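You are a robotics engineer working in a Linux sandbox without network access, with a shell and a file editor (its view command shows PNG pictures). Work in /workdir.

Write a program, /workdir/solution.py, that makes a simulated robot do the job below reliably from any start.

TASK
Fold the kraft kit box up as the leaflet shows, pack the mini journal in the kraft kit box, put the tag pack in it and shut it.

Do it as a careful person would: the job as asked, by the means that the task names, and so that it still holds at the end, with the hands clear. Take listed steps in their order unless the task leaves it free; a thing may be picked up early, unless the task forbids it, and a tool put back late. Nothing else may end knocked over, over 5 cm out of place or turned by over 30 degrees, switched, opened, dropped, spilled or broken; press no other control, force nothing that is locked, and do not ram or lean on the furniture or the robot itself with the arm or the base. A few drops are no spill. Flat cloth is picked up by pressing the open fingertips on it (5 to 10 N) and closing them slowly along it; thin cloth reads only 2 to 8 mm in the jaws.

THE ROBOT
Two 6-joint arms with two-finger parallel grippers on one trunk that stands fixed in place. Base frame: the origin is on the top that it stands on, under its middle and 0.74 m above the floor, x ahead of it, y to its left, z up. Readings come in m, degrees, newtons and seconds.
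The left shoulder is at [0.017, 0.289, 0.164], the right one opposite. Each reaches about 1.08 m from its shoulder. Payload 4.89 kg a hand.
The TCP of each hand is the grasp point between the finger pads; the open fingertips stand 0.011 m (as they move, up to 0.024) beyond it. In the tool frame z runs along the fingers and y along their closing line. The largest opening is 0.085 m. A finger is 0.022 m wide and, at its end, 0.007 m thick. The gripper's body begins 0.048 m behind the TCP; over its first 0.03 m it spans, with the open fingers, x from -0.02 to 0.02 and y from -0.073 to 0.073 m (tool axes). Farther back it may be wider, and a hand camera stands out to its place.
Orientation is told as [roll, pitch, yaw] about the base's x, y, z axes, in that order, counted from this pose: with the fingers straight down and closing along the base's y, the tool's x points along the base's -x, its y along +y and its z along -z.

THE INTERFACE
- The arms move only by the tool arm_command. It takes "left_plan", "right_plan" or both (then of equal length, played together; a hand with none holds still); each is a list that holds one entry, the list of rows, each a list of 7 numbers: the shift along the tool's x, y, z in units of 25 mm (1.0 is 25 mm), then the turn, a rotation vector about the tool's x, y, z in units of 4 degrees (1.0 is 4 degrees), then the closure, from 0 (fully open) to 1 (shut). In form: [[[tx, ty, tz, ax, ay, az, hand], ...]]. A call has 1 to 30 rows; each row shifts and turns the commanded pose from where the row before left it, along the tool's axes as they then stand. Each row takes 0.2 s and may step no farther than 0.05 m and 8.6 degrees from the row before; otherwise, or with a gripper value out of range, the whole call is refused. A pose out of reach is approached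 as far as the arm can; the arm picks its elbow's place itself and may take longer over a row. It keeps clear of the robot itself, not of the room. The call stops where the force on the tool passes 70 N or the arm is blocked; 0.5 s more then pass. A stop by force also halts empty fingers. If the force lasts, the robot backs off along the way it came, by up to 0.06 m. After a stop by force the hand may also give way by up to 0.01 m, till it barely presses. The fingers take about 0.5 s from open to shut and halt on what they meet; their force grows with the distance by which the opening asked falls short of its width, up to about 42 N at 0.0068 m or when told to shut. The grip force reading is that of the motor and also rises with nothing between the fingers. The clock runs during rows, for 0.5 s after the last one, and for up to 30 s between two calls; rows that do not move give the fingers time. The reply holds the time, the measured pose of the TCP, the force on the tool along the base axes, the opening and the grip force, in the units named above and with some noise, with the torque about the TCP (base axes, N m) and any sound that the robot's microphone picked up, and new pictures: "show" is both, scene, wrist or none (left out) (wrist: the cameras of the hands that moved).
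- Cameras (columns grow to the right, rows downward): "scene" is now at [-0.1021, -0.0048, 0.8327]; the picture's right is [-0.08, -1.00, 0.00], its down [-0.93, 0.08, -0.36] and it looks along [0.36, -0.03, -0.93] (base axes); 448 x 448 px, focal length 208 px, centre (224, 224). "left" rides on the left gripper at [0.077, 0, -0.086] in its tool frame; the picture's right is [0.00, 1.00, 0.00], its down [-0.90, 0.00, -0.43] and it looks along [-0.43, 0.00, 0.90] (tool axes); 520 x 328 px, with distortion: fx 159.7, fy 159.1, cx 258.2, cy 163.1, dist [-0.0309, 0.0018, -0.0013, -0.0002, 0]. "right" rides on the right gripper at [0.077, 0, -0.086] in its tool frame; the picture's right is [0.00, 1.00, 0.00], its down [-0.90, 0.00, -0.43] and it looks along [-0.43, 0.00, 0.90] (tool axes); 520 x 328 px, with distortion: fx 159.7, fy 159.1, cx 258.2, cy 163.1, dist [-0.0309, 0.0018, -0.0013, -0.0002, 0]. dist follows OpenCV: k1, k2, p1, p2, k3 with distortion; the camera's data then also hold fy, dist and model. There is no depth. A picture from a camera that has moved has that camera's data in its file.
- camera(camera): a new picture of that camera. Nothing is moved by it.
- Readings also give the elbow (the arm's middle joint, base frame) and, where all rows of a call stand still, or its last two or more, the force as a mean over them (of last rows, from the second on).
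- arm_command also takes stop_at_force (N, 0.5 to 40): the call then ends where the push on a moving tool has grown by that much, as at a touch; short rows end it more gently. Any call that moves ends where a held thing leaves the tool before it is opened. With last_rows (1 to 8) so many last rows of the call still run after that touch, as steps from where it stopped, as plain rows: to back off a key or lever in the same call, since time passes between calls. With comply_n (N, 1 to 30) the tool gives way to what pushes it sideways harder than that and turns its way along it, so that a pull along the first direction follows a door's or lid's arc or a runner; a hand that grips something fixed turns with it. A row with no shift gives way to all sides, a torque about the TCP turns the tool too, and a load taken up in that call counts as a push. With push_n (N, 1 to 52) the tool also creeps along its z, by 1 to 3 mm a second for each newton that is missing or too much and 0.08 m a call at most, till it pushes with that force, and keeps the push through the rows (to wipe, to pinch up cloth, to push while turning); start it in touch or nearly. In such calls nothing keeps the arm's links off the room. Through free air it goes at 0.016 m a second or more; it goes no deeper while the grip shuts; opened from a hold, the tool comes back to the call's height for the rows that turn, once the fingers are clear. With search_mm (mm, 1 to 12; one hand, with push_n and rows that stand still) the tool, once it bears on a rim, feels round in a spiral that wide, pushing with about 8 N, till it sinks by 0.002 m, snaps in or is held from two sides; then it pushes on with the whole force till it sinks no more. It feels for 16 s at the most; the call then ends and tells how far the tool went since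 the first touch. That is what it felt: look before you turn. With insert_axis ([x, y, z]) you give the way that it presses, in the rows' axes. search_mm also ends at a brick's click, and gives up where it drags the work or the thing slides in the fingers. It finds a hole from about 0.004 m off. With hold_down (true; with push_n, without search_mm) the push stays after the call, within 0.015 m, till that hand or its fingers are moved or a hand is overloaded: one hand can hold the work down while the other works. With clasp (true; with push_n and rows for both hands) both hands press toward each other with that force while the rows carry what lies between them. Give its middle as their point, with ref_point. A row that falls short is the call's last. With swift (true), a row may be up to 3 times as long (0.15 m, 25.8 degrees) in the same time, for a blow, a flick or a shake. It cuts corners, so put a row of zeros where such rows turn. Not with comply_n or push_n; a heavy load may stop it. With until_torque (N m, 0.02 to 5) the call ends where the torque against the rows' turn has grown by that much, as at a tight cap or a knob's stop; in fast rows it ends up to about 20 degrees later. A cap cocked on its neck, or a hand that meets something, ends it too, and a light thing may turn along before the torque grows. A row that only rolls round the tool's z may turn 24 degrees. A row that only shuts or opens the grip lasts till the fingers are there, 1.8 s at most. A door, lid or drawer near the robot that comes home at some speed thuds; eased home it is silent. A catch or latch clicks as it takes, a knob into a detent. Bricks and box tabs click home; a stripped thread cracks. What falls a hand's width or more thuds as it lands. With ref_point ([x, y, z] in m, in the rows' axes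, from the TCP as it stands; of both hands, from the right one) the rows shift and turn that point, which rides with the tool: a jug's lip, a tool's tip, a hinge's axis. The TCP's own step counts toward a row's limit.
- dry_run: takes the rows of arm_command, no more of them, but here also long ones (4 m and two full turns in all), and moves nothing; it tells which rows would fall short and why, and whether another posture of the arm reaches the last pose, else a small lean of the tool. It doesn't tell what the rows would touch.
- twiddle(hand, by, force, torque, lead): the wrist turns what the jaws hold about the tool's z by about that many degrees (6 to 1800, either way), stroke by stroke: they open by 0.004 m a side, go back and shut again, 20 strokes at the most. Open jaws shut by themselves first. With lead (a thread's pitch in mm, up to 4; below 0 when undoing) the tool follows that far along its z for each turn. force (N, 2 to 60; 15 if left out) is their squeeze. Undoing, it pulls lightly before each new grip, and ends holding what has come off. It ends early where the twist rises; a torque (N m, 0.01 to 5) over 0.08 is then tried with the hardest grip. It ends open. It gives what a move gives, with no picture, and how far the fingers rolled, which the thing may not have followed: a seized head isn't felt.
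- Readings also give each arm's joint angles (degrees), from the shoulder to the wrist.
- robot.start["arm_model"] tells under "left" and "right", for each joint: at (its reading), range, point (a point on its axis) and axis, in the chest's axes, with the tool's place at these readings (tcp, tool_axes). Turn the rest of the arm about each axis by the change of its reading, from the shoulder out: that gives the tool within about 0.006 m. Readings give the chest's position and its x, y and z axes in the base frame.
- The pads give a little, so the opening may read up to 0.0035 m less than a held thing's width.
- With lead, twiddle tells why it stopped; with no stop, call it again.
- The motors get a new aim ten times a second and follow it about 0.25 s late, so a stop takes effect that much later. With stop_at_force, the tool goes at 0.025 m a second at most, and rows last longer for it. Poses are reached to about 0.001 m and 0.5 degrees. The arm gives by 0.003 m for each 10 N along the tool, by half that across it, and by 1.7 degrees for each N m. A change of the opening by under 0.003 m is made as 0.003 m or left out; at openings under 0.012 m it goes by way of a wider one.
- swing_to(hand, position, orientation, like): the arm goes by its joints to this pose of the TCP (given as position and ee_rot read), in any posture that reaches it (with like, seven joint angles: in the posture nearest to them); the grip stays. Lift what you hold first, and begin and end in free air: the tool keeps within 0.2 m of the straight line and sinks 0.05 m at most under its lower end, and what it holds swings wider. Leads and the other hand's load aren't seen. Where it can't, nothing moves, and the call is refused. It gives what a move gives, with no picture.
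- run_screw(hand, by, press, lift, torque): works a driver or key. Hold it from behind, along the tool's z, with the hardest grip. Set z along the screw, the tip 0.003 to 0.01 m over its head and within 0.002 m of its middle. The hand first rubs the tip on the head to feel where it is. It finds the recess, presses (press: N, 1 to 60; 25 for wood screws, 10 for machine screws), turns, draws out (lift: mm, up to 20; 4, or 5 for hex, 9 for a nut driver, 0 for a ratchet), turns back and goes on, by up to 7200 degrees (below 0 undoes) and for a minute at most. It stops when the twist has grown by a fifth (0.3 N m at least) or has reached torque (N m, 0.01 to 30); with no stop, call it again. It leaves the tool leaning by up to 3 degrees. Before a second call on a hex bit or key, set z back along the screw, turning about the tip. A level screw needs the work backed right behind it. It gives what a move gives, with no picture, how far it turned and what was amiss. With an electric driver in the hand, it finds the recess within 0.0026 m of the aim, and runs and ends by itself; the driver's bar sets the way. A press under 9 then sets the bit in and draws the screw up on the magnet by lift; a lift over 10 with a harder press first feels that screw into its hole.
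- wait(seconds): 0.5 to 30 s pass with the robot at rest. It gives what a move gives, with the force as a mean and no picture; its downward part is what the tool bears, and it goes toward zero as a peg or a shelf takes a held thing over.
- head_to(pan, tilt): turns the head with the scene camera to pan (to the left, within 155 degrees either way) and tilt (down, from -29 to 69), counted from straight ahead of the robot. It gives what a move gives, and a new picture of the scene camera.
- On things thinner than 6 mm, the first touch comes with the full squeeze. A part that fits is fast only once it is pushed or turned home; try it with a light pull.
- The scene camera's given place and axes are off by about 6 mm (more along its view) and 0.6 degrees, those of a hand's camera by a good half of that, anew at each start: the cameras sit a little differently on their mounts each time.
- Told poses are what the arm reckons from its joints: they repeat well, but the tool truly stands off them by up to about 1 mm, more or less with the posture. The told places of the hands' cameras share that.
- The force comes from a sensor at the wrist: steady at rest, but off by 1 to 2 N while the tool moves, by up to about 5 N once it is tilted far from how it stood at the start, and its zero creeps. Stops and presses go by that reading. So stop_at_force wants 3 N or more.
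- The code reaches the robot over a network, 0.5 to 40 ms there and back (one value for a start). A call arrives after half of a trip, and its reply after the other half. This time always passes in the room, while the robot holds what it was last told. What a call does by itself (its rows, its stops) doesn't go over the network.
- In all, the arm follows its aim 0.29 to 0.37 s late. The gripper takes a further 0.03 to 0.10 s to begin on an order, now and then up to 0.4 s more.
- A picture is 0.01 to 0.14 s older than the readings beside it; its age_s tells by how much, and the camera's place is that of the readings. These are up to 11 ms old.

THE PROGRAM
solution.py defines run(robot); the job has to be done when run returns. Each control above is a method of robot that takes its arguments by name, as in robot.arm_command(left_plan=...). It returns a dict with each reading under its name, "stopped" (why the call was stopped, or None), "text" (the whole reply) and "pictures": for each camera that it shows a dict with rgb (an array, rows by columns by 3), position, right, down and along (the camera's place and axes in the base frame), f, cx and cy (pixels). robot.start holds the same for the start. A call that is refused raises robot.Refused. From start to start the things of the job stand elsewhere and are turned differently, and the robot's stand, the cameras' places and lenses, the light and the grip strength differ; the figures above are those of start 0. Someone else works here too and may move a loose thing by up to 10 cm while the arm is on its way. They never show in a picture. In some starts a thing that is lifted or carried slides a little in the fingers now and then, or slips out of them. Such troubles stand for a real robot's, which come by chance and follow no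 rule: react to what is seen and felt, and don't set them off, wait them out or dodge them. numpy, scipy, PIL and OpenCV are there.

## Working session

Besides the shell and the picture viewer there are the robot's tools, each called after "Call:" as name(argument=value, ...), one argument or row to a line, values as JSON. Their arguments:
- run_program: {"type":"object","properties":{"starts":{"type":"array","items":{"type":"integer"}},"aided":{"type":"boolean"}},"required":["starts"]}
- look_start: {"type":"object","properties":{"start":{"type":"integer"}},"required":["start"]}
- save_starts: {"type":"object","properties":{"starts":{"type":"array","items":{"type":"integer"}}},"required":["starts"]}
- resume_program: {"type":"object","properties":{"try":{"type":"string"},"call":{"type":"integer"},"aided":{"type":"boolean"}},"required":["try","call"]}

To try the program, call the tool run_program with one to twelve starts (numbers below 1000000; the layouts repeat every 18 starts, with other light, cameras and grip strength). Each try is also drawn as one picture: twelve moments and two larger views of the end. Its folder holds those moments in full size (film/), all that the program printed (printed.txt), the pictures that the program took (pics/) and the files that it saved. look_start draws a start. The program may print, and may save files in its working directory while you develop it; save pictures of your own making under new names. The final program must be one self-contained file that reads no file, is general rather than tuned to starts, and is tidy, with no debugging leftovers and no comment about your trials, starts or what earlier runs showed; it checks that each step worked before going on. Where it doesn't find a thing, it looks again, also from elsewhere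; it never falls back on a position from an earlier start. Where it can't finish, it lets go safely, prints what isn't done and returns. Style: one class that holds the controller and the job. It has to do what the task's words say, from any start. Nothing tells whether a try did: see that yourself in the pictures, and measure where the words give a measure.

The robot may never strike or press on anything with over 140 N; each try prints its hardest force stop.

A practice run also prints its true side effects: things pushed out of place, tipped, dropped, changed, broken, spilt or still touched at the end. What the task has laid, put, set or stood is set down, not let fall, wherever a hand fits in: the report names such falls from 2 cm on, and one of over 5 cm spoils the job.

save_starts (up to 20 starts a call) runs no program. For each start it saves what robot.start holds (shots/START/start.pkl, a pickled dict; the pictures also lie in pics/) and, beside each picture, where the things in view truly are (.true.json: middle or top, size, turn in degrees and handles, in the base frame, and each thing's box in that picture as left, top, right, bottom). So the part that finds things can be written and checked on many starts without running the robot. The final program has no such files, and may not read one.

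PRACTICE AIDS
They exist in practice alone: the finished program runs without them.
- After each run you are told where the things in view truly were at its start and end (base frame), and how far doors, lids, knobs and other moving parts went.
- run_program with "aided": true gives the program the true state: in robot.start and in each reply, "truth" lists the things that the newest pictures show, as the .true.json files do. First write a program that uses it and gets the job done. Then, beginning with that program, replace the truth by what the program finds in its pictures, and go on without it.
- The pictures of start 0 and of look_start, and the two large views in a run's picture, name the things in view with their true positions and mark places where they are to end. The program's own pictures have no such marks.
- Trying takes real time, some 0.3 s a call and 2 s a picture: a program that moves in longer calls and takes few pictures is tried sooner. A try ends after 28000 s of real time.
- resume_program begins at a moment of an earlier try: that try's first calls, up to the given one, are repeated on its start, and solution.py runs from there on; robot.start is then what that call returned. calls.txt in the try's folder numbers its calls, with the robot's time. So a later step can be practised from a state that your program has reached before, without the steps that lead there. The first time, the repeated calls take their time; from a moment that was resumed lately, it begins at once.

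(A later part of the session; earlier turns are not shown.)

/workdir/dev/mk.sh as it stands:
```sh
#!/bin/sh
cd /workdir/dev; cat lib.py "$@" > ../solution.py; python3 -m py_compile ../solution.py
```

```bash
        width = self.width("right")
        self.leave_wall("right")
        if not 7.0 < width < 11.0:
            raise RuntimeError("the inner wall has not gone home")
        self.move(speed=100.0, right=[self.wall_grip("right", 0, 75), self.wall_grip("right", 0, 47)])
        self.move(speed=10.0, right=[self.wall_grip("right", 0, 33)] * 3)
        self.move(speed=60.0, right=[self.raised("right", 75)])
        self.move(speed=60.0, left=[self.raised("left", 75)])

    def fold_front(self):
        self.raise_front_wall()
        self.roll_inner_wall()
        self.folds.update({"wall top": 86.0, "inner wall": 93.0, "left front ear": 90.0, "right front ear": 90.0})
        self.check_folds({"front wall": 89}, least=80)

    def bring_to(self, station):
        for _ in range(3):
            if np.linalg.norm(self.box[:2] - station[:2]) < 8 and abs(wrap(self.box[2] - station[2])) < 3:
                return
            self.take_wall("right", 0, 18)
            self.slide_box(station, 0, 18)
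            self.look_at_box()
        raise RuntimeError("the box could not be slid to its station")

    def crease_wings(self):
        self.fold_pair(-183, 112.9, lift=[(105, -1), (105, 0), (104, 5), (102.5, 10), (101, 15), (100.5, 18), (100.5, 18)],
                       under=[(113, 12), (120, 8), (120, 2)],
                       over=[(111, 2), (107, 10), (101, 19), (92, 20), (82, 20), (66, 18), (58, 16), (51, 11)],
                       away=[(58, 17), (68, 22), (82, 24), (97, 24), (102, 60)], seconds=5.5)
        self.check_folds({"left wing": 96, "right wing": 96}, least=86)

    def lift_lid(self):
        """Swings the lid and the back wall up by the left wing, far enough for a finger to get behind."""
        def grip(angle, opening=0.0, back=0.0):
            lean = angle - 12
            return self.at(-69 - 130 * cos(angle) + 12 * sin(angle) + back * sin(lean), 80,
                           CARD / 2 + 130 * sin(angle) + 12 * cos(angle) + back * cos(lean), tool_axes(180, lean, 0), opening)

        self.travel(left=grip(0, 32, 50))
        self.descend(left=grip(0, 32))
        if not 1.5 < self.grip("left", 0.0) < 5.0:
            raise RuntimeError("the wing is not between the fingers")
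        self.move(speed=75.0, spin=25.0, left=[grip(angle) for angle in range(10, 71, 10)])
        self.pause(3)
        self.move(speed=75.0, spin=25.0, left=[grip(angle) for angle in (60, 50, 40, 32)])
        self.grip("left", 32.0)
        self.move(speed=100.0, left=[grip(32, 32, 60)])
        self.folds["back wall"] = 31.0

    def fold_back_wall_and_flap(self):
        """Pushes the back wall upright by the flap's edge, then pinches the flap and bends it."""
        def behind(angle, opening=FULL_OPENING, gap=0.0):
            return self.at(-69 - 197 * cos(angle) - CARD / 2 - gap + max(opening, CARD) / 2, 45, 197 * sin(angle) - 21,
                           tool_axes(90), opening)

        def on_flap(angle, bend, opening=0.0, back=0.0):
            lean = angle - 90 + bend
            return self.at(-69 - 167 * cos(angle) + (7.5 + back) * sin(lean), 45,
                           CARD / 2 + 167 * sin(angle) + (7.5 + back) * cos(lean), tool_axes(90, lean, 0), opening)

        self.take_wall("right", -55, 22, 20)
        if self.folds["back wall"] < 22:
            self.lift_lid()
        start = self.folds["back wall"]
        self.travel(height=self.headroom(), left=behind(start, gap=20))
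        self.move(speed=70.0, left=[behind(angle) for angle in np.linspace(start, 91, 8)])
        self.move(speed=50.0, left=[behind(91, opening) for opening in (60, 40, 20, 0, 0, 0)])
        if not 1.5 < self.width("left") < 5.0:
            raise RuntimeError("the flap is not between the fingers")
        self.pause(5)
        self.move(speed=60.0, spin=20.0, left=[on_flap(91 - 45 * share, 102 * share) for share in np.linspace(0.1, 1, 10)])
        self.pause(3)
        self.move(speed=60.0, spin=25.0, left=[on_flap(45, bend) for bend in (85, 70, 57)])
        self.grip("left", 26.0)
        self.move(speed=80.0, left=[on_flap(45, 57, 26, 55)])
        self.folds.update({"back wall": 44.0, "flap": 57.0, "lid": 1.0})
        self.slide_box(PACK_STATION, -55, 22, 20)
        self.look_at_box("back wall", "lid", "flap")

E
cat > g_pack.py <<'E'
    # ---------------------------------------------------------------- packing and shutting

    def pack(self, name):
        length, width, height = ITEM_SIZE[name]
        self.find_item(name)
        self.park(name)
        place = self.items[name]
        hand = "left" if place[1] > 0 else "right"
        self.travel(height=self.headroom(), **{OTHER[hand]: self.resting(OTHER[hand])})
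        middle = wrist_roll_middle(hand, np.array([*place[:2], 0]), TOOL_DOWN)
        axes = tool_axes(middle + (place[2] - middle + 90) % 180 - 90)
        self.travel(**{hand: (np.array([*place[:2], 3.0]), axes, FULL_OPENING - 5)})
        self.grip(hand, width + 4)
        squeeze = width - 6
        if abs(self.grip(hand, squeeze) - width + 1) > 3:
            raise RuntimeError(f"the {name} is not between the fingers")

        def seat(z):
            return self.at(-5, ITEM_SEAT[name], z, tool_axes(180), squeeze)

        path = self.route(hand, seat(53), 53)
        self.move(speed=90.0, carrying=True, **{hand: path})
        self.trim(hand)
        self.move(guard=4.0, carrying=True, **{hand: [seat(12)]})
        self.move(speed=8.0, guard=4.0, carrying=True, **{hand: [seat(4)]})
        self.grip(hand, width + 8)
        self.move(speed=80.0, **{hand: [self.raised(hand, 75)]})
        self.look_at_box()

    def shut(self):
        """Pushes the lid over with one fingertip, which then curls the flap in behind the front wall."""
        def finger(x, z, lean=0.0):  # by the rear edge of its tip
            return self.at(x + EDGE * cos(lean), 0, z - EDGE * sin(lean), tool_axes(0, lean))

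        def on_flap(lid, flap, inward=0.0, lean=5.0):
            return finger(-69 + 128 * sin(lid) + 11 * sin(lid + flap) - 1.5 * cos(lid + flap) - inward,
                          41.5 + 128 * cos(lid) + 11 * cos(lid + flap) + 1.5 * sin(lid + flap), lean)

        def backstop(x, z, y=0.0):
            return self.at(x - EDGE, y, z, tool_axes(180))

        wall, lid = self.folds["back wall"], self.folds["back wall"] + self.folds["lid"]
        x, z = -69 - 39 * cos(wall) - 128 * cos(lid), 39 * sin(wall) + 128 * sin(lid)
        self.take_wall("left", 48, 27, 40)
        self.travel(height=self.headroom(), right=finger(x - 2 * EDGE - 12, z - 16))
        arc = [finger(-69 - 2 * EDGE - 167 * cos(angle), 167 * sin(angle) - 20)
               for angle in (54, 65, 80, 90) if angle > bearing((-69 - x, z)) + 4]
        self.move(speed=90.0, right=arc + [finger(-70, 143), finger(-40, 139), finger(-5, 138)])
        self.move(speed=40.0, right=[finger(17, 137), on_flap(42.5, 60, lean=0)])
        self.grip("left", 30.0)
        self.move(left=[self.backed("left", 90), backstop(-40, 70, 150), backstop(-90, 70, 130), backstop(-90, 70), backstop(-90, 15)])
        self.move(speed=20.0, left=[backstop(-69.5, 15)])
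        for pose in ((50, 70, 0), (58, 80, 1), (64, 92, 2), (70, 104, 3), (74, 106, 3), (78, 104, 3), (81, 102, 2.5)):
            self.move(speed=25.0, spin=15.0, right=[on_flap(*pose)])
        self.move(speed=20.0, right=[finger(56, 46.5, 5)] * 2)
        self.move(speed=10.0, right=[finger(60, 47, 5), finger(66, 48, 5)])
        self.move(speed=75.0, right=[finger(68, 85, 5), finger(25, 85)])
        self.move(speed=20.0, right=[finger(25, 41)])
        self.pause(5)
        self.move(speed=12.0, right=[finger(25, 52)])
        self.move(speed=40.0, right=[finger(25, 90)], left=[backstop(-90, 20)])
        self.folds.update({"back wall": 87.0, "lid": 92.0, "flap": 90.0, "left back ear": 90.0, "right back ear": 90.0})
        self.look_at_box("back wall", "lid")

E
cat > h_run.py <<'E'
    # ---------------------------------------------------------------- the job

    def steps(self):
        return [
            ("find the blank, the journal and the tag pack", self.survey),
            ("make room for the folding", self.make_room),
            ("measure the blank", self.calibrate),
            ("fold the sides up", self.fold_sides),
            ("fold the right front ear in", lambda: self.fold_ear("right", 1)),
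            ("fold the left front ear in", lambda: self.fold_ear("left", 1)),
            ("set the sides upright", self.straighten_sides),
            ("fold the front wall over the ears", self.fold_front),
            ("slide the box forward", lambda: self.bring_to(BACK_STATION)),
            ("fold the right back ear in", lambda: self.fold_ear("right", -1)),
            ("fold the left back ear in", lambda: self.fold_ear("left", -1)),
            ("crease the wings of the lid", self.crease_wings),
            ("fold the back wall up and the flap in", self.fold_back_wall_and_flap),
            ("pack the mini journal", lambda: self.pack("mini journal")),
            ("put the tag pack in", lambda: self.pack("tag pack")),
            ("shut the box", self.shut),
        ]
E
python3 - <<'E'
s=open('a_head.py').read()
s=s.replace("import re\n","import itertools\nimport re\n")
s=s.replace('''EDGE = 11.0  # half the width of a finger
''','''EDGE = 11.0  # half the width of a finger
GIVE = 0.3  # of an arm, for each newton
HOVER = 1.2  # fingertips at this height clear the table and still meet an edge of the card
''')
s=s.replace('''PACK_STATION = (285.0, -55.0, -32.0)
''','''PACK_STATION = (285.0, -55.0, -32.0)
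FARTHEST_AHEAD = 385.0  # no corner of the blank swings out beyond this
CLAMP_EDGES = [((135, 82.2), (135, -82.2)), ((0, 125.5), (0, -125.5)), ((-185, 112.9), (-185, -112.9)),
               ((116.2, 102), (-112, 102)), ((116.2, -102), (-112, -102))]
''')
open('a_head.py','w').write(s)
E
cat > dev_base.py <<'E'


import pickle,sys
SHORT={'right side':'S+','left side':'S-','right front ear':'E+','left front ear':'E-','front wall':'F','wall top':'T','inner wall':'I','right back ear':'e+','left back ear':'e-','back wall':'B','lid':'L','right lid wing':'W+','left lid wing':'W-','lid flap':'P'}
MINE={'left side':'S+','right side':'S-','left front ear':'E+','right front ear':'E-','front wall':'F','wall top':'T','inner wall':'I','left back ear':'e+','right back ear':'e-','back wall':'B','lid':'L','left wing':'W+','right wing':'W-','flap':'P'}
def f3(v,n=1): return '['+' '.join(f'{x:.{n}f}' for x in v)+']'
PROBE=()
class Dev(KitBoxPacker):
    def __init__(s,robot):
        s.logf=open('log.txt','w'); s.vlog=open('moves.txt','w'); s.tr={}; s.now={}; s.shots=[]; s.n=0; s.states=[]
        outer=s
        class Count:
            def __getattr__(_,k):
                a=getattr(robot,k)
                if k not in('arm_command','wait','camera','head_to','swing_to'): return a
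                def f(**kw):
                    outer.n+=1; r=a(**kw)
                    if k=='camera': outer.take(r)
                    return r
                return f
        super().__init__(Count()); s.take(robot.start)
    def log(s,*a): print(f"{s.reply['t']:.0f}s",*a,file=s.logf,flush=True); print('##',*a,file=s.vlog,flush=True)
    def take(s,r):
        s.now={t['name']:t for t in r.get('truth',[])}; s.tr.update(s.now)
    def true_box(s):
        t=s.tr['kraft kit box']; ys=[t['yaw']-90]
        for q in s.now.values():
            off={'front wall':90,'back wall':-90,'lid':-90,'lid flap':-90,'left side':180,'right side':0}.get(q['name'][14:])
            if off is not None and 'axis' in q: ys.append(ys[0]+wrap(bearing(q['axis'])+off-ys[0]))
        return np.array([t['centre'][0]*1000,t['centre'][1]*1000,wrap(np.mean(ys[1:] or ys))])
    def true_item(s,n):
        t=s.tr[n]; return np.array([t['centre'][0]*1000,t['centre'][1]*1000,wrap(t['yaw']+90)])
    def angles(s,only=None):
        a={n[14:]:t['now'] for n,t in s.tr.items() if 'now' in t}
        return ' '.join(f"{b}{a[k]:.0f}" for k,b in SHORT.items() if abs(a.get(k,0))>(7 if b[0] in 'eE' else 1.5) and (only is None or b[0] in only))
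    def err(s,place=None):
        if 'kraft kit box' not in s.tr: return ''
        e=(s.box if place is None else place)-s.true_box(); return 'err'+f3([*(turn(-s.box[2])@[e[0],e[1],0])[:2],wrap(e[2])])
    def look(s,*c):
        v=super().look(*c); tag=sys._getframe(1).f_code.co_name
        s.shots.append(dict(tag=tag,step=s.step,pics=[(x.camera,x.picture) for x in v],truth=dict(s.tr),box=s.box,folds=dict(s.folds),mount=dict(s.mount_error),t=s.reply['t']))
        return v
    def fit_box(s,views,guess,loose=()):
        r=super().fit_box(views,guess,loose); s.shots[-1].update(loose=loose,box=guess); s.last_fit=r; return r
    def look_at_box(s,*loose):
        before=s.box.copy()
        try: super().look_at_box(*loose)
        finally: s.log(f' look {s.last_fit[0]:.2f}',*[f'{MINE[n]}{s.folds[n]:.0f}' for n in loose],'moved',f3(s.box-before,0),s.err(),s.angles())
    def find_box(s,views=None):
        super().find_box(views); s.log(f' find_box {s.last_fit[0]:.2f}',f3(s.box,0),s.err())
    def calibrate(s):
        super().calibrate(); s.log(' calib',f3(s.mount_error['left']),f3(s.mount_error['right']),s.err())
    def spot_item(s,name,views):
        r=super().spot_item(name,views)
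        if r and name in s.tr: e=s.items[name]-s.true_item(name); s.log(' ',name,f3(s.items[name],0),'err',f3([e[0],e[1],(e[2]+90)%180-90],0))
        else: s.log(' ',name,r and f3(s.items[name],0))
        return r
    def hold_bend(s,*a):
        r=super().hold_bend(*a); s.log(f' push {r:.1f}'); return r
    def move(s,*a,**k):
        try: return super().move(*a,**k)
        finally:
            f=sys._getframe(1); names=[]
            while f: names.append(f.f_code.co_name); f=f.f_back
            names=[n for n in names if n not in('<lambda>','move')]
            name=names[0] if names[0] not in('travel','grip','descend','hold_bend') else next(n for n in names if n not in('travel','grip','descend','hold_bend'))+'.'+names[0]
            r=s.reply; t=f"{name} {r['t']:.0f}s"; B=turn(-s.box[2]) if s.box is not None else np.eye(3); O=np.array([*s.box[:2],0]) if s.box is not None else np.zeros(3)
            for h in HANDS:
                F=B@r.get(h+'_mean force',r[h+'_wrist_force'])
                if h in k:
                    p,R,w=s.measured(h); e=B@(p-s.aim[h][0])
                    t+=f" |{h[0].upper()} {f3(B@(p-O))}"+(f" e{f3(e)}" if np.linalg.norm(e)>1.2 else '')+(f" F{f3(F,0)}" if np.linalg.norm(F)>1.8 else '')+(f" w{w:.1f}" if .5<w<84 else '')
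                elif np.linalg.norm(F)>5: t+=f" |{h[0]}F{f3(F,0)}"
            x=[l[:170] for l in r['text'].split('\n') if not l.startswith(('t:','left_','right_','chest','head','left joints','right joints','pictures','truth')) and l!='stopped: None']
            if name in PROBE and s.tr:
                s.robot.camera(camera='scene'); s.robot.camera(camera=next(h for h in HANDS if h in k)); t+=' -> '+s.angles(PROBE[name])+' '+s.err()
            if x: s.log(' !!',t,*x)
            else: print(t,file=s.vlog,flush=True)
    def state(s): return {k:getattr(s,k) for k in('box','folds','items','mount_error','calibrated','aim')}
    def dump(s): pickle.dump(s.shots,open('shots.pkl','wb')); pickle.dump(s.states,open('states.pkl','wb'))
def run(robot):
    s=Dev(robot); first=0
    if RESUME: first,st=pickle.loads(RESUME); s.__dict__.update(st)
    try:
        for k,(what,step) in list(enumerate(s.steps()))[first:LAST+1]:
            s.step=k; s.states.append((k,s.n,pickle.dumps((k,s.state())))); s.log(f'[{k}] call {s.n}',what)
            step()
    except RuntimeError as e:
        s.log('FAIL',e); robot.camera(camera='left'); 
        for c in('left','right','scene'): s.robot.camera(camera=c)
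        s.log(s.err(),s.angles())
    finally: s.states.append((99,s.n,pickle.dumps((s.step+1,s.state())))); s.dump()
E
cat > mk.sh <<'E'
#!/bin/sh
# mk.sh LAST PROBE [run step]
cd /workdir/src; cat a_head.py a2_model.py b_ctrl.py c_look.py d_prep.py e_fold.py g_pack.py h_run.py dev_base.py > ../solution.py
python3 - "$@" >> ../solution.py <<'P'
import sys,pickle,glob
a=sys.argv[1:]; print('LAST=',a[0]); print('PROBE={',a[1],'}')
if len(a)>2:
    k,n,st=[x for x in pickle.load(open(glob.glob(f'/workdir/runs/{a[2]}/states.pkl')[0],'rb')) if x[0]==int(a[3])][0]
    print('RESUME=',st); print('resume at call',n,file=sys.stderr)
else: print('RESUME=None')
P
python3 -m py_compile ../solution.py
E
cat > f1.py <<'E'
import os,json; os.chdir('/tmp'); import sys; sys.path[:0]=['/workdir','/workdir/src']
import fake, solution as S, numpy as np
class D(S.KitBoxPacker):
    def look(s,*c): return [None]
    def spot_item(s,name,views):
        if name not in s.items: s.items[name]=S.Dev.true_item(s,name)
        else: h='left' if s.items[name][1]>0 else 'right'; s.items[name][:2]=s.parking_spot(h)
        return True
    def find_box(s,views=None):
        if s.box is None: s.box=S.Dev.true_box(s)
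        else: next(s.overviews())
    def nudge_blank(s): super().nudge_blank(); print('   nudge',np.round(s.box))
    def fit_box(s,views,guess,loose=()): return 1,s.box,s.folds
    def hold_bend(s,*a): super().hold_bend(*a); return 5
    def width(s,h):
        w=super().width(h); n=[f.f_code.co_name for f in(sys._getframe(1),sys._getframe(2))]
        if 'measured' in n: return w
        return 9 if 'take_wall' in n or 'roll_inner_wall' in n else w+5 if 'pack' in n else 3
S.fit_outline=lambda v,f,g,*a:(np.array(g),1,100)
for k in map(int,sys.argv[2:]):
    r=fake.Fake(k); d=D(r); d.tr=d.now={t['name']:t for t in sum([json.load(open(f'/workdir/shots/{k}/pics/000_{c}.true.json'))['things'] for c in('left','right','scene')],[])}
    print(k)
    try:
        for w,st in d.steps()[:int(sys.argv[1])+1]: st()
    except RuntimeError as e: print('ERR',e)
    r.report()
E
sh mk.sh 15 ""; python3 f1.py 15 0 13; python3 f1.py 1 $(seq 0 17) | tr -d '\n' | sed 's/t=[0-9]*/&\n/g'
```

```text
0
   nudge [210.  20. -35.]
   make_room.park foot=3(r)
   slide_box.leave_wall foot=6(r)
   fold_back_wall_and_flap.look_at_box foot=6(r)
   shut mast=-22(rw1) arms=11(w3/w1)
  t=518
13
   nudge [170. -14. 236.]
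   nudge [210.  20. 325.]
   slide_box.leave_wall foot=6(r)
   fold_back_wall_and_flap.look_at_box foot=6(r)
   shut mast=-22(rw1) arms=11(w3/w1)
  t=556
0   nudge [210.  20. -35.]   make_room.park foot=3
(r)  t=701
   nudge [210.  20. -35.]  t=612
   nudge [210.  20. -35.]  t=643
   nudge [210.  20. -35.]  t=664
   nudge [210.  20. -35.]   make_room.park foot=1
(r)  t=735
   nudge [210.  20. -35.]  t=646
   nudge [210.  20. -35.]  t=637
   nudge [210.  20. -35.]  t=668
   nudge [210.  20. -35.]   make_room.park foot=5
(l)  t=669
   nudge [210.  20. -35.]  t=6110
   nudge [210.  20. -35.]  t=6711
   nudge [210.  20. -35.]  t=6512
   nudge [210.  20. -35.]   make_room.park foot=5
(l)  t=6613
   nudge [170. -14. 236.]   nudge [210.  20. 325.]  t=11114
   nudge [210.  20. -35.]   make_room.park foot=5
(l)  t=6715
   nudge [210.  20. -35.]   make_room.park foot=2
(l)  t=6516
   nudge [210.  20. -35.]   make_room.park foot=8
(r)  t=6317
   nudge [210.  20. -35.]  t=69
```

```bash
cd /workdir; ls; cat mk.sh; wc -l src/*; cat src/a_head.py src/a2_model.py
```

```text
__pycache__
all.png
dev
pics
runs
shots
solution.py
src
start0
z.png
z2.png
  212 src/a2_model.py
   89 src/a_head.py
  148 src/b_ctrl.py
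  102 src/c_look.py
   84 src/d_prep.py
   92 src/dev_base.py
  211 src/e_fold.py
   26 src/f1.py
   64 src/fake.py
   64 src/g_pack.py
   21 src/h_run.py
   12 src/mk.sh
   29 src/t1.py
   16 src/t2.py
   17 src/v1.py
   20 src/v2.py
   31 src/v3.py
    8 src/v4.py
   18 src/v5.py
   17 src/v6.py
   24 src/vt.py
 1305 total
"""Folds the kraft kit box up, packs the mini journal and the tag pack in it and shuts it.

Lengths are in mm and angles in degrees. The box frame has its origin under the middle of the
box's base, x toward the front wall and z up. A place on the table is (x, y, heading). A hand's
waypoint is (middle of the fingertips, tool axes, opening).
"""
import itertools
import re

import cv2
import numpy as np
from scipy.optimize import least_squares
from scipy.spatial.transform import Rotation

HANDS = ("left", "right")
SIDE = {"left": 1, "right": -1}
OTHER = {"left": "right", "right": "left"}
UP = np.array([0.0, 0.0, 1.0])

TOOL_DOWN = np.diag([-1.0, 1.0, -1.0])  # tool axes at zero roll, pitch and yaw
ARM_FOOT = {"left": np.array([60.0, 420.0]), "right": np.array([60.0, -420.0])}
NEAREST_WRIST = 278.0  # an arm cannot fold its wrist closer to its foot
WRIST_TO_TIP = 266.0
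WRIST_OFFSET = 134.0  # from the plane in which an arm bends
FULL_OPENING = 85.0
ROW_TIME = 0.2
EDGE = 11.0  # half the width of a finger
GIVE = 0.3  # of an arm, for each newton
HOVER = 1.2  # fingertips at this height clear the table and still meet an edge of the card

# Where the box is worked on: every hand pose there is in reach and clear of the mast.
FRONT_STATION = (210.0, 20.0, -35.0)
BACK_STATION = (310.0, -70.0, -32.0)
PACK_STATION = (285.0, -55.0, -32.0)
FARTHEST_AHEAD = 385.0  # no corner of the blank swings out beyond this
CLAMP_EDGES = [((135, 82.2), (135, -82.2)), ((0, 125.5), (0, -125.5)), ((-185, 112.9), (-185, -112.9)),
               ((116.2, 102), (-112, 102)), ((116.2, -102), (-112, -102))]

ITEM_SEAT = {"mini journal": -33.0, "tag pack": 38.0}  # y in the box


def cos(angle):
    return np.cos(np.radians(angle))


def sin(angle):
    return np.sin(np.radians(angle))


def wrap(angle, middle=0.0):
    return (angle - middle + 180.0) % 360.0 - 180.0 + middle


def bearing(vector):
    return np.degrees(np.arctan2(vector[1], vector[0]))


def turn(angle, axis=UP):
    return Rotation.from_rotvec(np.radians(angle) * np.asarray(axis, float)).as_matrix()


def between(first, second, share):
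    """The orientation that lies this share of the way from the first to the second."""
    whole = Rotation.from_matrix(first.T @ second).as_rotvec()
    return first @ Rotation.from_rotvec(share * whole).as_matrix()


def tool_axes(camera, lean=0.0, toward=None):
    """Fingers down, the camera at one bearing, the wrist leaning toward that or another one."""
    toward = camera if toward is None else toward
    return turn(lean, (-sin(toward), cos(toward), 0)) @ turn(camera + 180) @ TOOL_DOWN


def tip_reach(opening):
    """How far the fingertips stand beyond the TCP."""
    return np.sqrt(57.0 ** 2 - (opening / 2 - 5.9) ** 2) - 32.7


def wrist_roll_middle(hand, tip, axes):
    """The camera's bearing at which the last joint stands in the middle of its range."""
    out = (tip - axes[:, 2] * WRIST_TO_TIP)[:2] - ARM_FOOT[hand]
    return bearing(out) + SIDE[hand] * (180 + np.degrees(np.arcsin(min(1.0, WRIST_OFFSET / np.linalg.norm(out)))))


def on_table(place, points):
    """Points given in the frame of a thing, in the robot's frame."""
    return np.asarray(points, float) @ turn(place[2]).T + (place[0], place[1], 0.0)


# ------------------------------------------------------------------------ the shapes of the things

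CARD = 3.0
# Each panel of the flat blank: what it hangs on, and its corners anticlockwise, the crease first.
# A name with "left" has a mirror image, "right".
BLANK = {
    "base": (None, [(-69, -86.5), (69, -86.5), (69, 86.5), (-69, 86.5)]),
    "left side": ("base", [(-65.7, 86.5), (65.7, 86.5), (65.7, 125.5), (-65.7, 125.5)]),
    "left front ear": ("left side", [(65.7, 123.7), (65.7, 91), (116.2, 91), (116.2, 113), (97, 123.7)]),
    "left back ear": ("left side", [(-65.7, 91), (-65.7, 123.7), (-94, 123.7), (-112, 113), (-112, 91)]),
    "front wall": ("base", [(69, 88), (69, -88), (108, -88), (108, 88)]),
    "wall top": ("front wall", [(108, 83.3), (108, -83.3), (115, -83.3), (115, 83.3)]),
    "inner wall": ("wall top", [(115, 83.3), (115, -83.3), (152.5, -81.3), (152.5, -64), (155.4, -62), (155.4, -32),
                                (152.5, -30), (152.5, 30), (155.4, 32), (155.4, 62), (152.5, 64), (152.5, 81.3)]),
    "back wall": ("base", [(-69, -88), (-69, 88), (-108, 88), (-108, -88)]),
    "lid": ("back wall", [(-108, -82), (-108, 82), (-236, 82), (-236, -82)]),
    "left wing": ("lid", [(-228.5, 82), (-112, 82), (-122, 96), (-134, 106.3), (-150, 112.9), (-217.5, 112.9)]),
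    "flap": ("lid", [(-236, -78.5), (-236, 78.5), (-266.2, 64.5), (-266.2, -64.5)]),
}
BLANK.update({name.replace("left", "right"): (parent.replace("left", "right"),
                                              [(x, -y) for x, y in corners[1::-1] + corners[:1:-1]])
              for name, (parent, corners) in list(BLANK.items()) if "left" in name})
CREASES = [name for name in BLANK if name != "base"]

BOX = "kraft kit box"
ITEM_SIZE = {"mini journal": (82.0, 57.0, 17.0), "tag pack": (85.0, 50.0, 16.5)}
# Colours as log(red / green) and log(blue / green), counted from the grey of the table.
COLOUR = {BOX: (0.16, -0.255), "mini journal": (0.27, -0.235), "tag pack": (-0.13, -0.078)}


def dotted(corners, spacing=6.0):
    corners = np.array(corners, float)
    return np.vstack([np.linspace(start, end, int(np.ceil(np.linalg.norm(end - start) / spacing)), endpoint=False)
                      for start, end in zip(corners, np.roll(corners, -1, axis=0))])


FLAT_RIMS = {name: dotted([(x, y, CARD / 2) for x, y in corners]) for name, (_, corners) in BLANK.items()}


def box_faces(folds):
    """Each panel's rim and half its thickness as a vector, with the creases at these angles."""
    placed = {}
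    for name, (parent, corners) in BLANK.items():
        if parent is None:
            placed[name] = (np.eye(3), np.zeros(3))
            continue
        start, end = (np.array([*corner, CARD / 2]) for corner in corners[:2])
        fold = turn(folds.get(name, 0.0), (end - start) / np.linalg.norm(end - start))
        axes, origin = placed[parent]
        placed[name] = (axes @ fold, origin + axes @ (start - fold @ start))
    return [(FLAT_RIMS[name] @ axes.T + origin, axes[:, 2] * CARD / 2) for name, (axes, origin) in placed.items()]


def item_faces(name, level=0.0):
    length, width, height = ITEM_SIZE[name]
    low = np.array([(-length, -width, 0), (length, -width, 0), (length, width, 0), (-length, width, 0)]) / 2 + level * UP
    high = low + height * UP
    faces = [low, high] + [(low[n - 1], low[n], high[n], high[n - 1]) for n in range(4)]
    return [(dotted(face, 4.0), np.zeros(3)) for face in faces]


# ------------------------------------------------------------------------ pictures

class View:
    """A picture with its camera, and the colours in it counted from the table's grey."""

    def __init__(self, camera, picture):
        self.camera, self.picture = camera, picture
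        self.rgb = picture["rgb"].astype(np.float32) + 3
        soft = cv2.GaussianBlur(self.rgb, (0, 0), 0.8)
        chroma = np.log(soft[..., ::2] / soft[..., 1:2])
        self.lit = soft.max(axis=2) > 0.2 * np.percentile(soft, 95)
        grey = np.zeros(2)
        for limit in (0.2, 0.12, 0.06):
            near = (np.linalg.norm(chroma - grey, axis=2) < limit) & (soft[..., 1] > np.percentile(soft, 40))
            grey = np.median(chroma[near], axis=0) if near.any() else grey
        self.rgb[..., ::2] /= np.exp(grey).astype(np.float32)
        self.chroma = (chroma - grey).astype(np.float32)

    def project(self, points, mount_error):
        picture = self.picture
        axes = np.array([picture["right"], picture["down"], picture["along"]]).T
        local = (points - np.multiply(picture["position"], 1000)) @ axes - mount_error[:3]
        local = local @ Rotation.from_rotvec(np.radians(mount_error[3:])).as_matrix()
        depth = np.maximum(local[..., 2], 1.0)
        x, y = np.clip(local[..., 0] / depth, -2.5, 2.5), np.clip(local[..., 1] / depth, -2.5, 2.5)
        k1, k2, p1, p2, k3 = picture.get("dist", np.zeros(5))
        r2 = x * x + y * y
        scale = 1 + r2 * (k1 + r2 * (k2 + r2 * k3))
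        return np.stack([picture["cx"] + picture["f"] * (x * scale + 2 * p1 * x * y + p2 * (r2 + 2 * x * x)),
                         picture["cy"] + picture.get("fy", picture["f"]) * (y * scale + p1 * (r2 + 2 * y * y) + 2 * p2 * x * y)],
                        axis=-1)

    @staticmethod
    def read(image, pixels):
        pixels = pixels.astype(np.float32)
        return cv2.remap(image.astype(np.float32), pixels[..., 0], pixels[..., 1], cv2.INTER_LINEAR)

    def tint(self, colour):
        """How much of a colour each pixel has: 0 on the table, 1 on the thing."""
        return np.clip(self.chroma @ colour / np.dot(colour, colour), -0.2, 1.0)

    def likeness(self, colour):
        off_hue = self.chroma @ (-colour[1], colour[0]) / np.linalg.norm(colour)
        return np.clip(2 * self.tint(colour) - 0.7, 0, 1) * np.exp(-0.5 * (off_hue / 0.05) ** 2) * self.lit

    def greyness(self):
        return np.exp(-0.5 * (self.chroma ** 2).sum(axis=2) / 0.07 ** 2) * self.lit

    def outline_matches(self, faces, mount_error, colour, reach):
        """Pairs the rim points that stand out against the table with the edges seen near them.

        Gives how many there are in sight and, for those that have an edge within reach, their
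        numbers, the face of the card that shows, the outward direction and the edge's pixel.
        """
        rims = [self.project(rim, mount_error) for rim, _ in faces]
        covered = np.zeros(self.lit.shape, np.uint8)
        for rim in rims:
            cv2.fillPoly(covered, [np.round(rim * 16).astype(np.int32)], 1, shift=4)
        points, halves = rim_points(faces)
        along = np.vstack([np.roll(rim, -1, axis=0) - rim for rim in rims])
        outward = along[:, ::-1] * (1, -1) / (np.linalg.norm(along, axis=1, keepdims=True) + 1e-9)
        pixels = self.project(points, mount_error)
        probes = self.read(covered, pixels[:, None] + outward[:, None] * np.array([-2.5, -1.5, 1.5, 2.5])[:, None])
        sense = probes[:, :2].mean(axis=1) - probes[:, 2:].mean(axis=1)
        outward *= np.sign(sense)[:, None]
        face = np.sign(((self.project(points + halves, mount_error) - pixels) * outward).sum(axis=1))
        pixels = self.project(points + face[:, None] * halves, mount_error)

        steps = np.arange(-reach - 4, reach + 4.1, 0.5)
        lines = pixels[:, None] + outward[:, None] * steps[:, None]
        tint, lit = self.read(self.tint(colour), lines), self.read(self.lit, lines)
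        inner, outer, clear = (np.lib.stride_tricks.sliding_window_view(values, 17, axis=1)[..., part].mean(axis=2)
                               for values, part in ((tint, slice(0, 7)), (tint, slice(10, 17)), (lit, slice(0, 17))))
        fall = (inner - outer) * (clear > 0.95)
        best = np.argmax(fall - 0.15 * np.abs(steps[8:-8]) / reach, axis=1)
        rows = np.arange(len(best))
        in_sight = (np.abs(sense) > 0.6) & (clear[:, 2 * reach] > 0.95)
        found = np.flatnonzero(in_sight & (fall[rows, best] > 0.45) & (outer[rows, best] < 0.3))

        # Colour in excess of grey mixes linearly across a blurred edge, whatever shadow lies there.
        excess = self.read((self.rgb[..., ::2] - self.rgb[..., 1:2]) @ colour, lines)[found]
        excess = np.take_along_axis(excess, best[found, None] + np.arange(17), axis=1)
        full, empty = excess[:, :4].mean(axis=1), excess[:, -4:].mean(axis=1)
        share = (excess[:, 4:-4].mean(axis=1) - empty) / np.maximum(full - empty, 1e-3)
        offset = steps[best[found] + 8] + 4.5 * (np.clip(share, 0, 1) - 0.5)
        return in_sight.sum(), found, face[found], outward[found], pixels[found] + outward[found] * offset[:, None]


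def rim_points(faces):
    return (np.vstack([(rim + np.roll(rim, -1, axis=0)) / 2 for rim, _ in faces]),
            np.vstack([np.tile(half, (len(rim), 1)) for rim, half in faces]))


def placed_faces(place, faces):
    return [(on_table(place, rim), turn(place[2]) @ half) for rim, half in faces]


def fit_outline(views, scene_of, guess, doubt, colour, reaches):
    """The numbers near a guess with which a model's outline best meets the edges in the views.

    scene_of gives the model's faces and the cameras' mount errors for these numbers. Also
    tells what share of the outline in sight lies on an edge, and how many points that is.
    """
    guess, doubt = np.array(guess, float), np.array(doubt, float)
    shift = np.zeros(len(guess))

    def misses(shift, matches):
        faces, mount_error = scene_of(guess + shift * doubt)
        points, halves = rim_points(faces)
        return np.concatenate([
            ((view.project(points[found] + face[:, None] * halves[found], mount_error[view.camera]) - edges) * outward).sum(axis=1)
            for view, (_, found, face, outward, edges) in zip(views, matches)])

    def softened(shift, matches, scale):
        miss = misses(shift, matches) / scale
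        return np.concatenate([np.sign(miss) * np.sqrt(np.log1p(miss ** 2)), shift])

    for reach in reaches:
        faces, mount_error = scene_of(guess + shift * doubt)
        matches = [view.outline_matches(faces, mount_error[view.camera], colour, reach) for view in views]
        shift = least_squares(softened, shift, args=(matches, max(0.7, reach / 4)), max_nfev=8).x
    good = int((np.abs(misses(shift, matches)) < 1.2).sum())
    return guess + shift * doubt, good / max(1, sum(match[0] for match in matches)), good


def search_table(views, mount_error, name, faces):
    """The place on the table that looks most like this thing with table round it, and how well (to 1)."""
    cell = 4.0
    top = max(rim[:, 2].max() for rim, _ in faces)
    grid = np.stack(np.meshgrid(np.arange(-300, 650, cell), np.arange(-650, 650, cell), top), axis=-1)[:, :, 0]
    seen = np.zeros(grid.shape[:2] + (3,), np.float32)
    for view in views:
        kinds = np.dstack([view.likeness(COLOUR[name]), view.greyness(), view.lit])
        seen += view.read(kinds, view.project(grid, mount_error[view.camera]))
    thing, table = (seen[..., n] / np.maximum(seen[..., 2], 1.0) for n in (0, 1))
    in_reach = (np.abs(grid[..., 0] - 230) < 250) & (np.abs(grid[..., 1]) < 520)
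    half = int(max(np.linalg.norm(rim[:, :2], axis=1).max() for rim, _ in faces) / cell) + 7
    best = (-1.0, None)
    for heading in np.arange(-180.0, 180.0, 4.0) if name == BOX else np.arange(-90.0, 90.0, 7.5):
        inside = np.zeros((2 * half + 1, 2 * half + 1), np.uint8)
        for rim, _ in faces:
            cv2.fillPoly(inside, [np.round(on_table((0, 0, heading), rim)[:, :2] / cell + half).astype(np.int32)], 1)
        ring = cv2.dilate(inside, np.ones((9, 9))) - cv2.dilate(inside, np.ones((3, 3)))
        fill, surround = (cv2.filter2D(image, -1, (part / part.sum()).astype(np.float32), borderType=cv2.BORDER_CONSTANT)
                          for image, part in ((thing, inside), (table - thing, ring)))
        score = np.sqrt(np.clip(fill, 0, 1) * np.clip(surround, 0, 1)) * in_reach
        spot = np.unravel_index(np.argmax(score), score.shape)
        best = max(best, (float(score[spot]), (*grid[spot][:2], heading)))
    return np.array(best[1]), best[0]

cat: mk.sh: No such file or directory
```

```bash
cd /workdir; cat src/b_ctrl.py src/c_look.py
```

```text
class KitBoxPacker:
    def __init__(self, robot):
        self.robot = robot
        self.reply = robot.start
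        self.aim = {hand: self.measured(hand) for hand in HANDS}
        self.mount_error = {camera: np.zeros(6) for camera in (*HANDS, "scene")}
        self.calibrated = False
        self.box = None
        self.folds = dict.fromkeys(CREASES, 0.0)
        self.clicks = 0
        self.items = {}

    # ---------------------------------------------------------------- moving the hands

    def measured(self, hand):
        axes = Rotation.from_euler("xyz", self.reply[hand + "_ee_rot"], degrees=True).as_matrix() @ TOOL_DOWN
        opening = float(np.clip(self.width(hand), 0.0, FULL_OPENING))
        return np.array(self.reply[hand + "_position"]) * 1000 + axes[:, 2] * tip_reach(opening), axes, opening

    def width(self, hand):
        return self.reply[hand + "_width"] * 1000

    def force(self, hand):
        """The force on a hand along the axes of the box."""
        return turn(-self.box[2]) @ self.reply.get(hand + "_mean force", self.reply[hand + "_wrist_force"])

    def trim(self, *hands):
        """Counts further moves from where these hands stand; the openings asked for stay."""
        for hand in hands:
            tip, axes, width = self.measured(hand)
            opening = self.aim[hand][2]
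            self.aim[hand] = (tip + axes[:, 2] * (tip_reach(opening) - tip_reach(width)), axes, opening)

    def pause(self, seconds):
        self.reply = self.robot.wait(seconds=seconds)

    def sample(self, paths, speed, spin):
        """One waypoint a row for each hand; the hands pass their n-th waypoints together."""
        tracks = {hand: [self.aim[hand]] for hand in paths}
        for n in range(max(map(len, paths.values()))):
            legs = {hand: (tracks[hand][-1], path[min(n, len(path) - 1)]) for hand, path in paths.items()}
            seconds = max(max(np.linalg.norm(end[0] - start[0]) / speed,
                              np.degrees(Rotation.from_matrix(start[1].T @ end[1]).magnitude()) / spin)
                          for start, end in legs.values())
            count = max(1, int(np.ceil(seconds / ROW_TIME - 1e-6)))
            for hand, (start, end) in legs.items():
                tracks[hand] += [(start[0] + (end[0] - start[0]) * share, between(start[1], end[1], share),
                                  start[2] + (end[2] - start[2]) * share)
                                 for share in np.arange(1, count + 1) / count]
        return {hand: track[1:] for hand, track in tracks.items()}

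    def rows(self, hand, track):
        poses = [(tip - axes[:, 2] * tip_reach(opening), axes, opening)
                 for tip, axes, opening in [self.aim[hand]] + track]
        return [[*map(float, before.T @ (tcp - start) / 25),
                 *map(float, np.degrees(Rotation.from_matrix(before.T @ axes).as_rotvec()) / 4),
                 float(np.clip(1 - opening / FULL_OPENING, 0, 1))]
                for (start, before, _), (tcp, axes, opening) in zip(poses, poses[1:])]

    def move(self, speed=120.0, spin=35.0, carrying=False, guard=None, **paths):
        """Runs the hands through their waypoints; a guard (N) ends the move at a touch, and tells so."""
        tracks = self.sample(paths, min(speed, 25.0) if guard else speed, spin)
        options = {"stop_at_force": guard} if guard else {}
        length, done = len(next(iter(tracks.values()))), 0
        while done < length:
            part = {hand: track[done:done + 30] for hand, track in tracks.items()}
            self.reply = self.robot.arm_command(**{hand + "_plan": [self.rows(hand, part[hand])] for hand in part}, **options)
            self.clicks += self.reply["text"].count("click")
            stop = self.reply["stopped"] or ""
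            row = re.search(r"row (\d+)", stop)
            last = min(int(row.group(1)), 30) - 1 if row else -1
            self.aim.update({hand: part[hand][last] for hand in part})
            if not stop and "out of reach" not in self.reply["text"]:
                done += 30
                continue
            tracks.update({hand: [self.aim[hand]] * length for hand in HANDS if hand not in tracks})
            self.trim(*HANDS)
            if "left the tool" in stop and row and not carrying:  # card has only shifted between the pads
                done += last + 1
            elif guard and stop and "left the tool" not in stop:
                return True
            else:
                raise RuntimeError(stop or "a hand could not reach its place")
        return False

    def grip(self, hand, opening):
        """Sets the opening with the fingertips kept in place, and gives the width read."""
        self.move(**{hand: [(*self.aim[hand][:2], opening)] * 4})
        return self.width(hand)

    def raised(self, hand, height):
        tip, axes, opening = self.aim[hand]
        return np.array([tip[0], tip[1], max(tip[2], height)]), axes, opening

    def backed(self, hand, distance):
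        tip, axes, opening = self.aim[hand]
        return tip - distance * axes[:, 2], axes, opening

    def route(self, hand, goal, height):
        """Up to a height, then round the arm's foot to over the goal, without winding the wrist up."""
        start, foot = self.raised(hand, height), ARM_FOOT[hand]
        ends = [(np.linalg.norm(tip[:2] - foot), bearing(tip[:2] - foot), max(tip[2], height),
                 wrap(bearing(axes[:, 0]), wrist_roll_middle(hand, tip, axes))) for tip, axes, _ in (start, goal)]
        tilts = [turn(-end[3]) @ pose[1] for end, pose in zip(ends, (start, goal))]
        path = [start]
        for share in (0.25, 0.5, 0.75, 1.0):
            radius, angle, z, yaw = (1 - share) * np.array(ends[0]) + share * np.array(ends[1])
            tip = np.array([foot[0] + radius * cos(angle), foot[1] + radius * sin(angle), z])
            path.append((tip, turn(yaw) @ between(*tilts, share), goal[2]))
        return path

    def travel(self, height=75.0, **goals):
        """Takes the hands over everything lower than a height, and feels the last of the way down."""
        paths = {hand: self.route(hand, goal, height) for hand, goal in goals.items()}
        for hand, (tip, axes, opening) in goals.items():
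            paths[hand].append((np.array([tip[0], tip[1], max(tip[2], 55.0)]), axes, opening))
        self.move(speed=180.0, **paths)
        if any(tip[2] < 55 for tip, _, _ in goals.values()):
            self.descend(**goals)

    def descend(self, **goals):
        self.trim(*goals)
        if self.move(guard=12.0, **{hand: [goal] for hand, goal in goals.items()}):
            raise RuntimeError("a hand met something on its way down")

    def at(self, x, y, z, axes, opening=0.0):
        """A waypoint given in the box frame."""
        return on_table(self.box, (x, y, z)), turn(self.box[2]) @ axes, opening

    def resting(self, hand):
        return np.array([315.0, 275.0 * SIDE[hand], 160.0]), tool_axes(70 * SIDE[hand]), FULL_OPENING

    def reaching(self, hand, x, y, z, camera):
        """Shut fingers with their lowest corner at z; near the arm's foot the wrist leans away from it."""
        out = np.array([x, y]) - ARM_FOOT[hand]
        lean = np.degrees(np.arcsin(np.clip((NEAREST_WRIST - np.linalg.norm(out)) / WRIST_TO_TIP, 0, 0.6)))
        axes = tool_axes(camera, lean, bearing(out))
        return np.array([x, y, z + np.abs(axes[2, :2]) @ (EDGE, 4.0)]), axes, 0.0

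    def let_go(self):
        """Frees both hands from whatever they hold or press, and lifts them clear."""
        self.aim = {hand: self.measured(hand) for hand in HANDS}
        opened = {hand: (tip, axes, min(FULL_OPENING, width + 14) if width > 1.5 else 0.0)
                  for hand, (tip, axes, width) in self.aim.items()}
        self.move(**{hand: [opened[hand]] * 4 for hand in HANDS})
        self.move(speed=50.0, **{hand: [self.backed(hand, 50.0)] for hand in HANDS})
        self.move(**{hand: [self.raised(hand, self.headroom())] for hand in HANDS})

    # ---------------------------------------------------------------- looking

    def look(self, *cameras):
        self.pause(0.5)
        return [View(camera, self.robot.camera(camera=camera)["pictures"][camera]) for camera in cameras]

    def headroom(self):
        """A height at which the fingertips pass over the box as it now stands."""
        return max(rim[:, 2].max() for rim, _ in box_faces(self.folds)) + 35

    def overviews(self):
        """Yields pictures of the whole table, from other places each time."""
        for x, y, z, camera in ((240, 150, 280, 180), (300, 260, 260, 110), (330, 110, 330, 150)):
            self.travel(height=330.0, **{hand: (np.array([x, y * SIDE[hand], z], float),
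                                                tool_axes(camera * SIDE[hand]), FULL_OPENING) for hand in HANDS})
            yield self.look(*HANDS, "scene")

    def fit_box(self, views, guess, loose=()):
        """The box's place and creases in the views, and the share of its outline that agrees."""
        hand_views = [view for view in views if view.camera in HANDS]
        names = [name for name in CREASES if self.folds[name] or name in loose]
        fitted, share, count = fit_outline(
            hand_views, lambda numbers: (placed_faces(numbers, box_faces(dict(zip(names, numbers[3:])))), self.mount_error),
            [*guess, *(self.folds[name] for name in names)], [8, 8, 3, *(8 if name in loose else 1.5 for name in names)],
            COLOUR[BOX], (14, 7, 3, 2) if self.calibrated else (14, 7, 4))
        return share * min(1.0, count / 60), fitted[:3], dict(zip(names, fitted[3:]))

    def find_box(self, views=None):
        """Searches the table for the box, in whatever state it is."""
        for views in itertools.chain([views] if views else [], self.overviews()):
            place, score = search_table(views, self.mount_error, BOX, box_faces(self.folds))
            if not any(self.folds.values()):
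                if score > 0.65:
                    self.box = self.fit_box(views, place)[1]
                    return
                continue
            guesses = [place] + [self.box + (x, y, 0) for x in range(-80, 81, 40) for y in range(-80, 81, 40)]
            share, place, _ = max((self.fit_box(views, guess) for guess in guesses), key=lambda fit: fit[0])
            if share > 0.5:
                self.box = place
                return
        raise RuntimeError("the box is not to be seen")

    def over_box(self, hand):
        return self.at(10, 105 * SIDE[hand], 170, tool_axes(90 * SIDE[hand]), FULL_OPENING)

    def look_at_box(self, *loose):
        """Measures the box from both sides; the creases named may be well off what is expected."""
        for _ in range(2):
            self.travel(height=self.headroom(), **{hand: self.over_box(hand) for hand in HANDS})
            share, place, folds = self.fit_box(self.look(*HANDS), self.box, loose)
            if share > 0.55:
                self.box = place
                self.folds.update({name: folds[name] for name in loose})
                return
            self.find_box()
        raise RuntimeError("the box does not have the shape expected")

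    def calibrate(self):
        """Finds how the hand cameras sit on their mounts from views of the flat blank, all round."""
        views = []
        for hand in HANDS:
            self.travel(height=120.0, **{OTHER[hand]: self.resting(OTHER[hand])})
            for camera, x, z in ((180, 0, 150), (90, -30, 200), (90, 60, 110), (30, 10, 150)):
                camera *= SIDE[hand]
                self.travel(height=110.0, **{hand: self.at(x - 45 * cos(camera), -45 * sin(camera), z,
                                                           tool_axes(camera), FULL_OPENING)})
                views += self.look(hand)
        flat = box_faces({})
        fitted, share, _ = fit_outline(
            views, lambda numbers: (placed_faces(numbers, flat), {"left": numbers[3:9], "right": numbers[9:]}),
            [*self.box, *np.zeros(12)], [10, 10, 4] + 2 * [3, 3, 5, 0.5, 0.5, 0.5], COLOUR[BOX], (12, 6, 3, 2))
        if share < 0.7:
            raise RuntimeError("the views of the blank do not agree")
        self.box = fitted[:3]
        self.mount_error.update(left=fitted[3:9], right=fitted[9:])
        self.calibrated = True

    def spot_item(self, name, views):
        """Takes a thing's place on the table from the views, if it is clearly in them."""
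        faces = item_faces(name)
        place, score = search_table(views, self.mount_error, name, faces)
        if score < 0.55:
            return False
        nearest = min(views, key=lambda view: np.linalg.norm(np.multiply(view.picture["position"], 1000) - (*place[:2], 0)))
        self.items[name] = fit_outline([nearest], lambda numbers: (placed_faces(numbers, faces), self.mount_error),
                                       place, [6, 6, 8], COLOUR[name], (6, 3, 2))[0]
        return True

    def find_item(self, name):
        """Looks for a thing from beside the box, and failing that from farther off."""
        hand = "left" if self.items[name][1] > 0 else "right"
        self.travel(height=self.headroom(), **{hand: self.resting(hand)})
        if not any(self.spot_item(name, views) for views in itertools.chain([self.look(hand)], self.overviews())):
            raise RuntimeError(f"the {name} is not to be seen")

    def survey(self):
        for views in self.overviews():
            if all([self.spot_item(name, views) for name in ITEM_SIZE if name not in self.items]):
                return self.find_box(views)
        raise RuntimeError("the things to be packed are not to be seen")
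```

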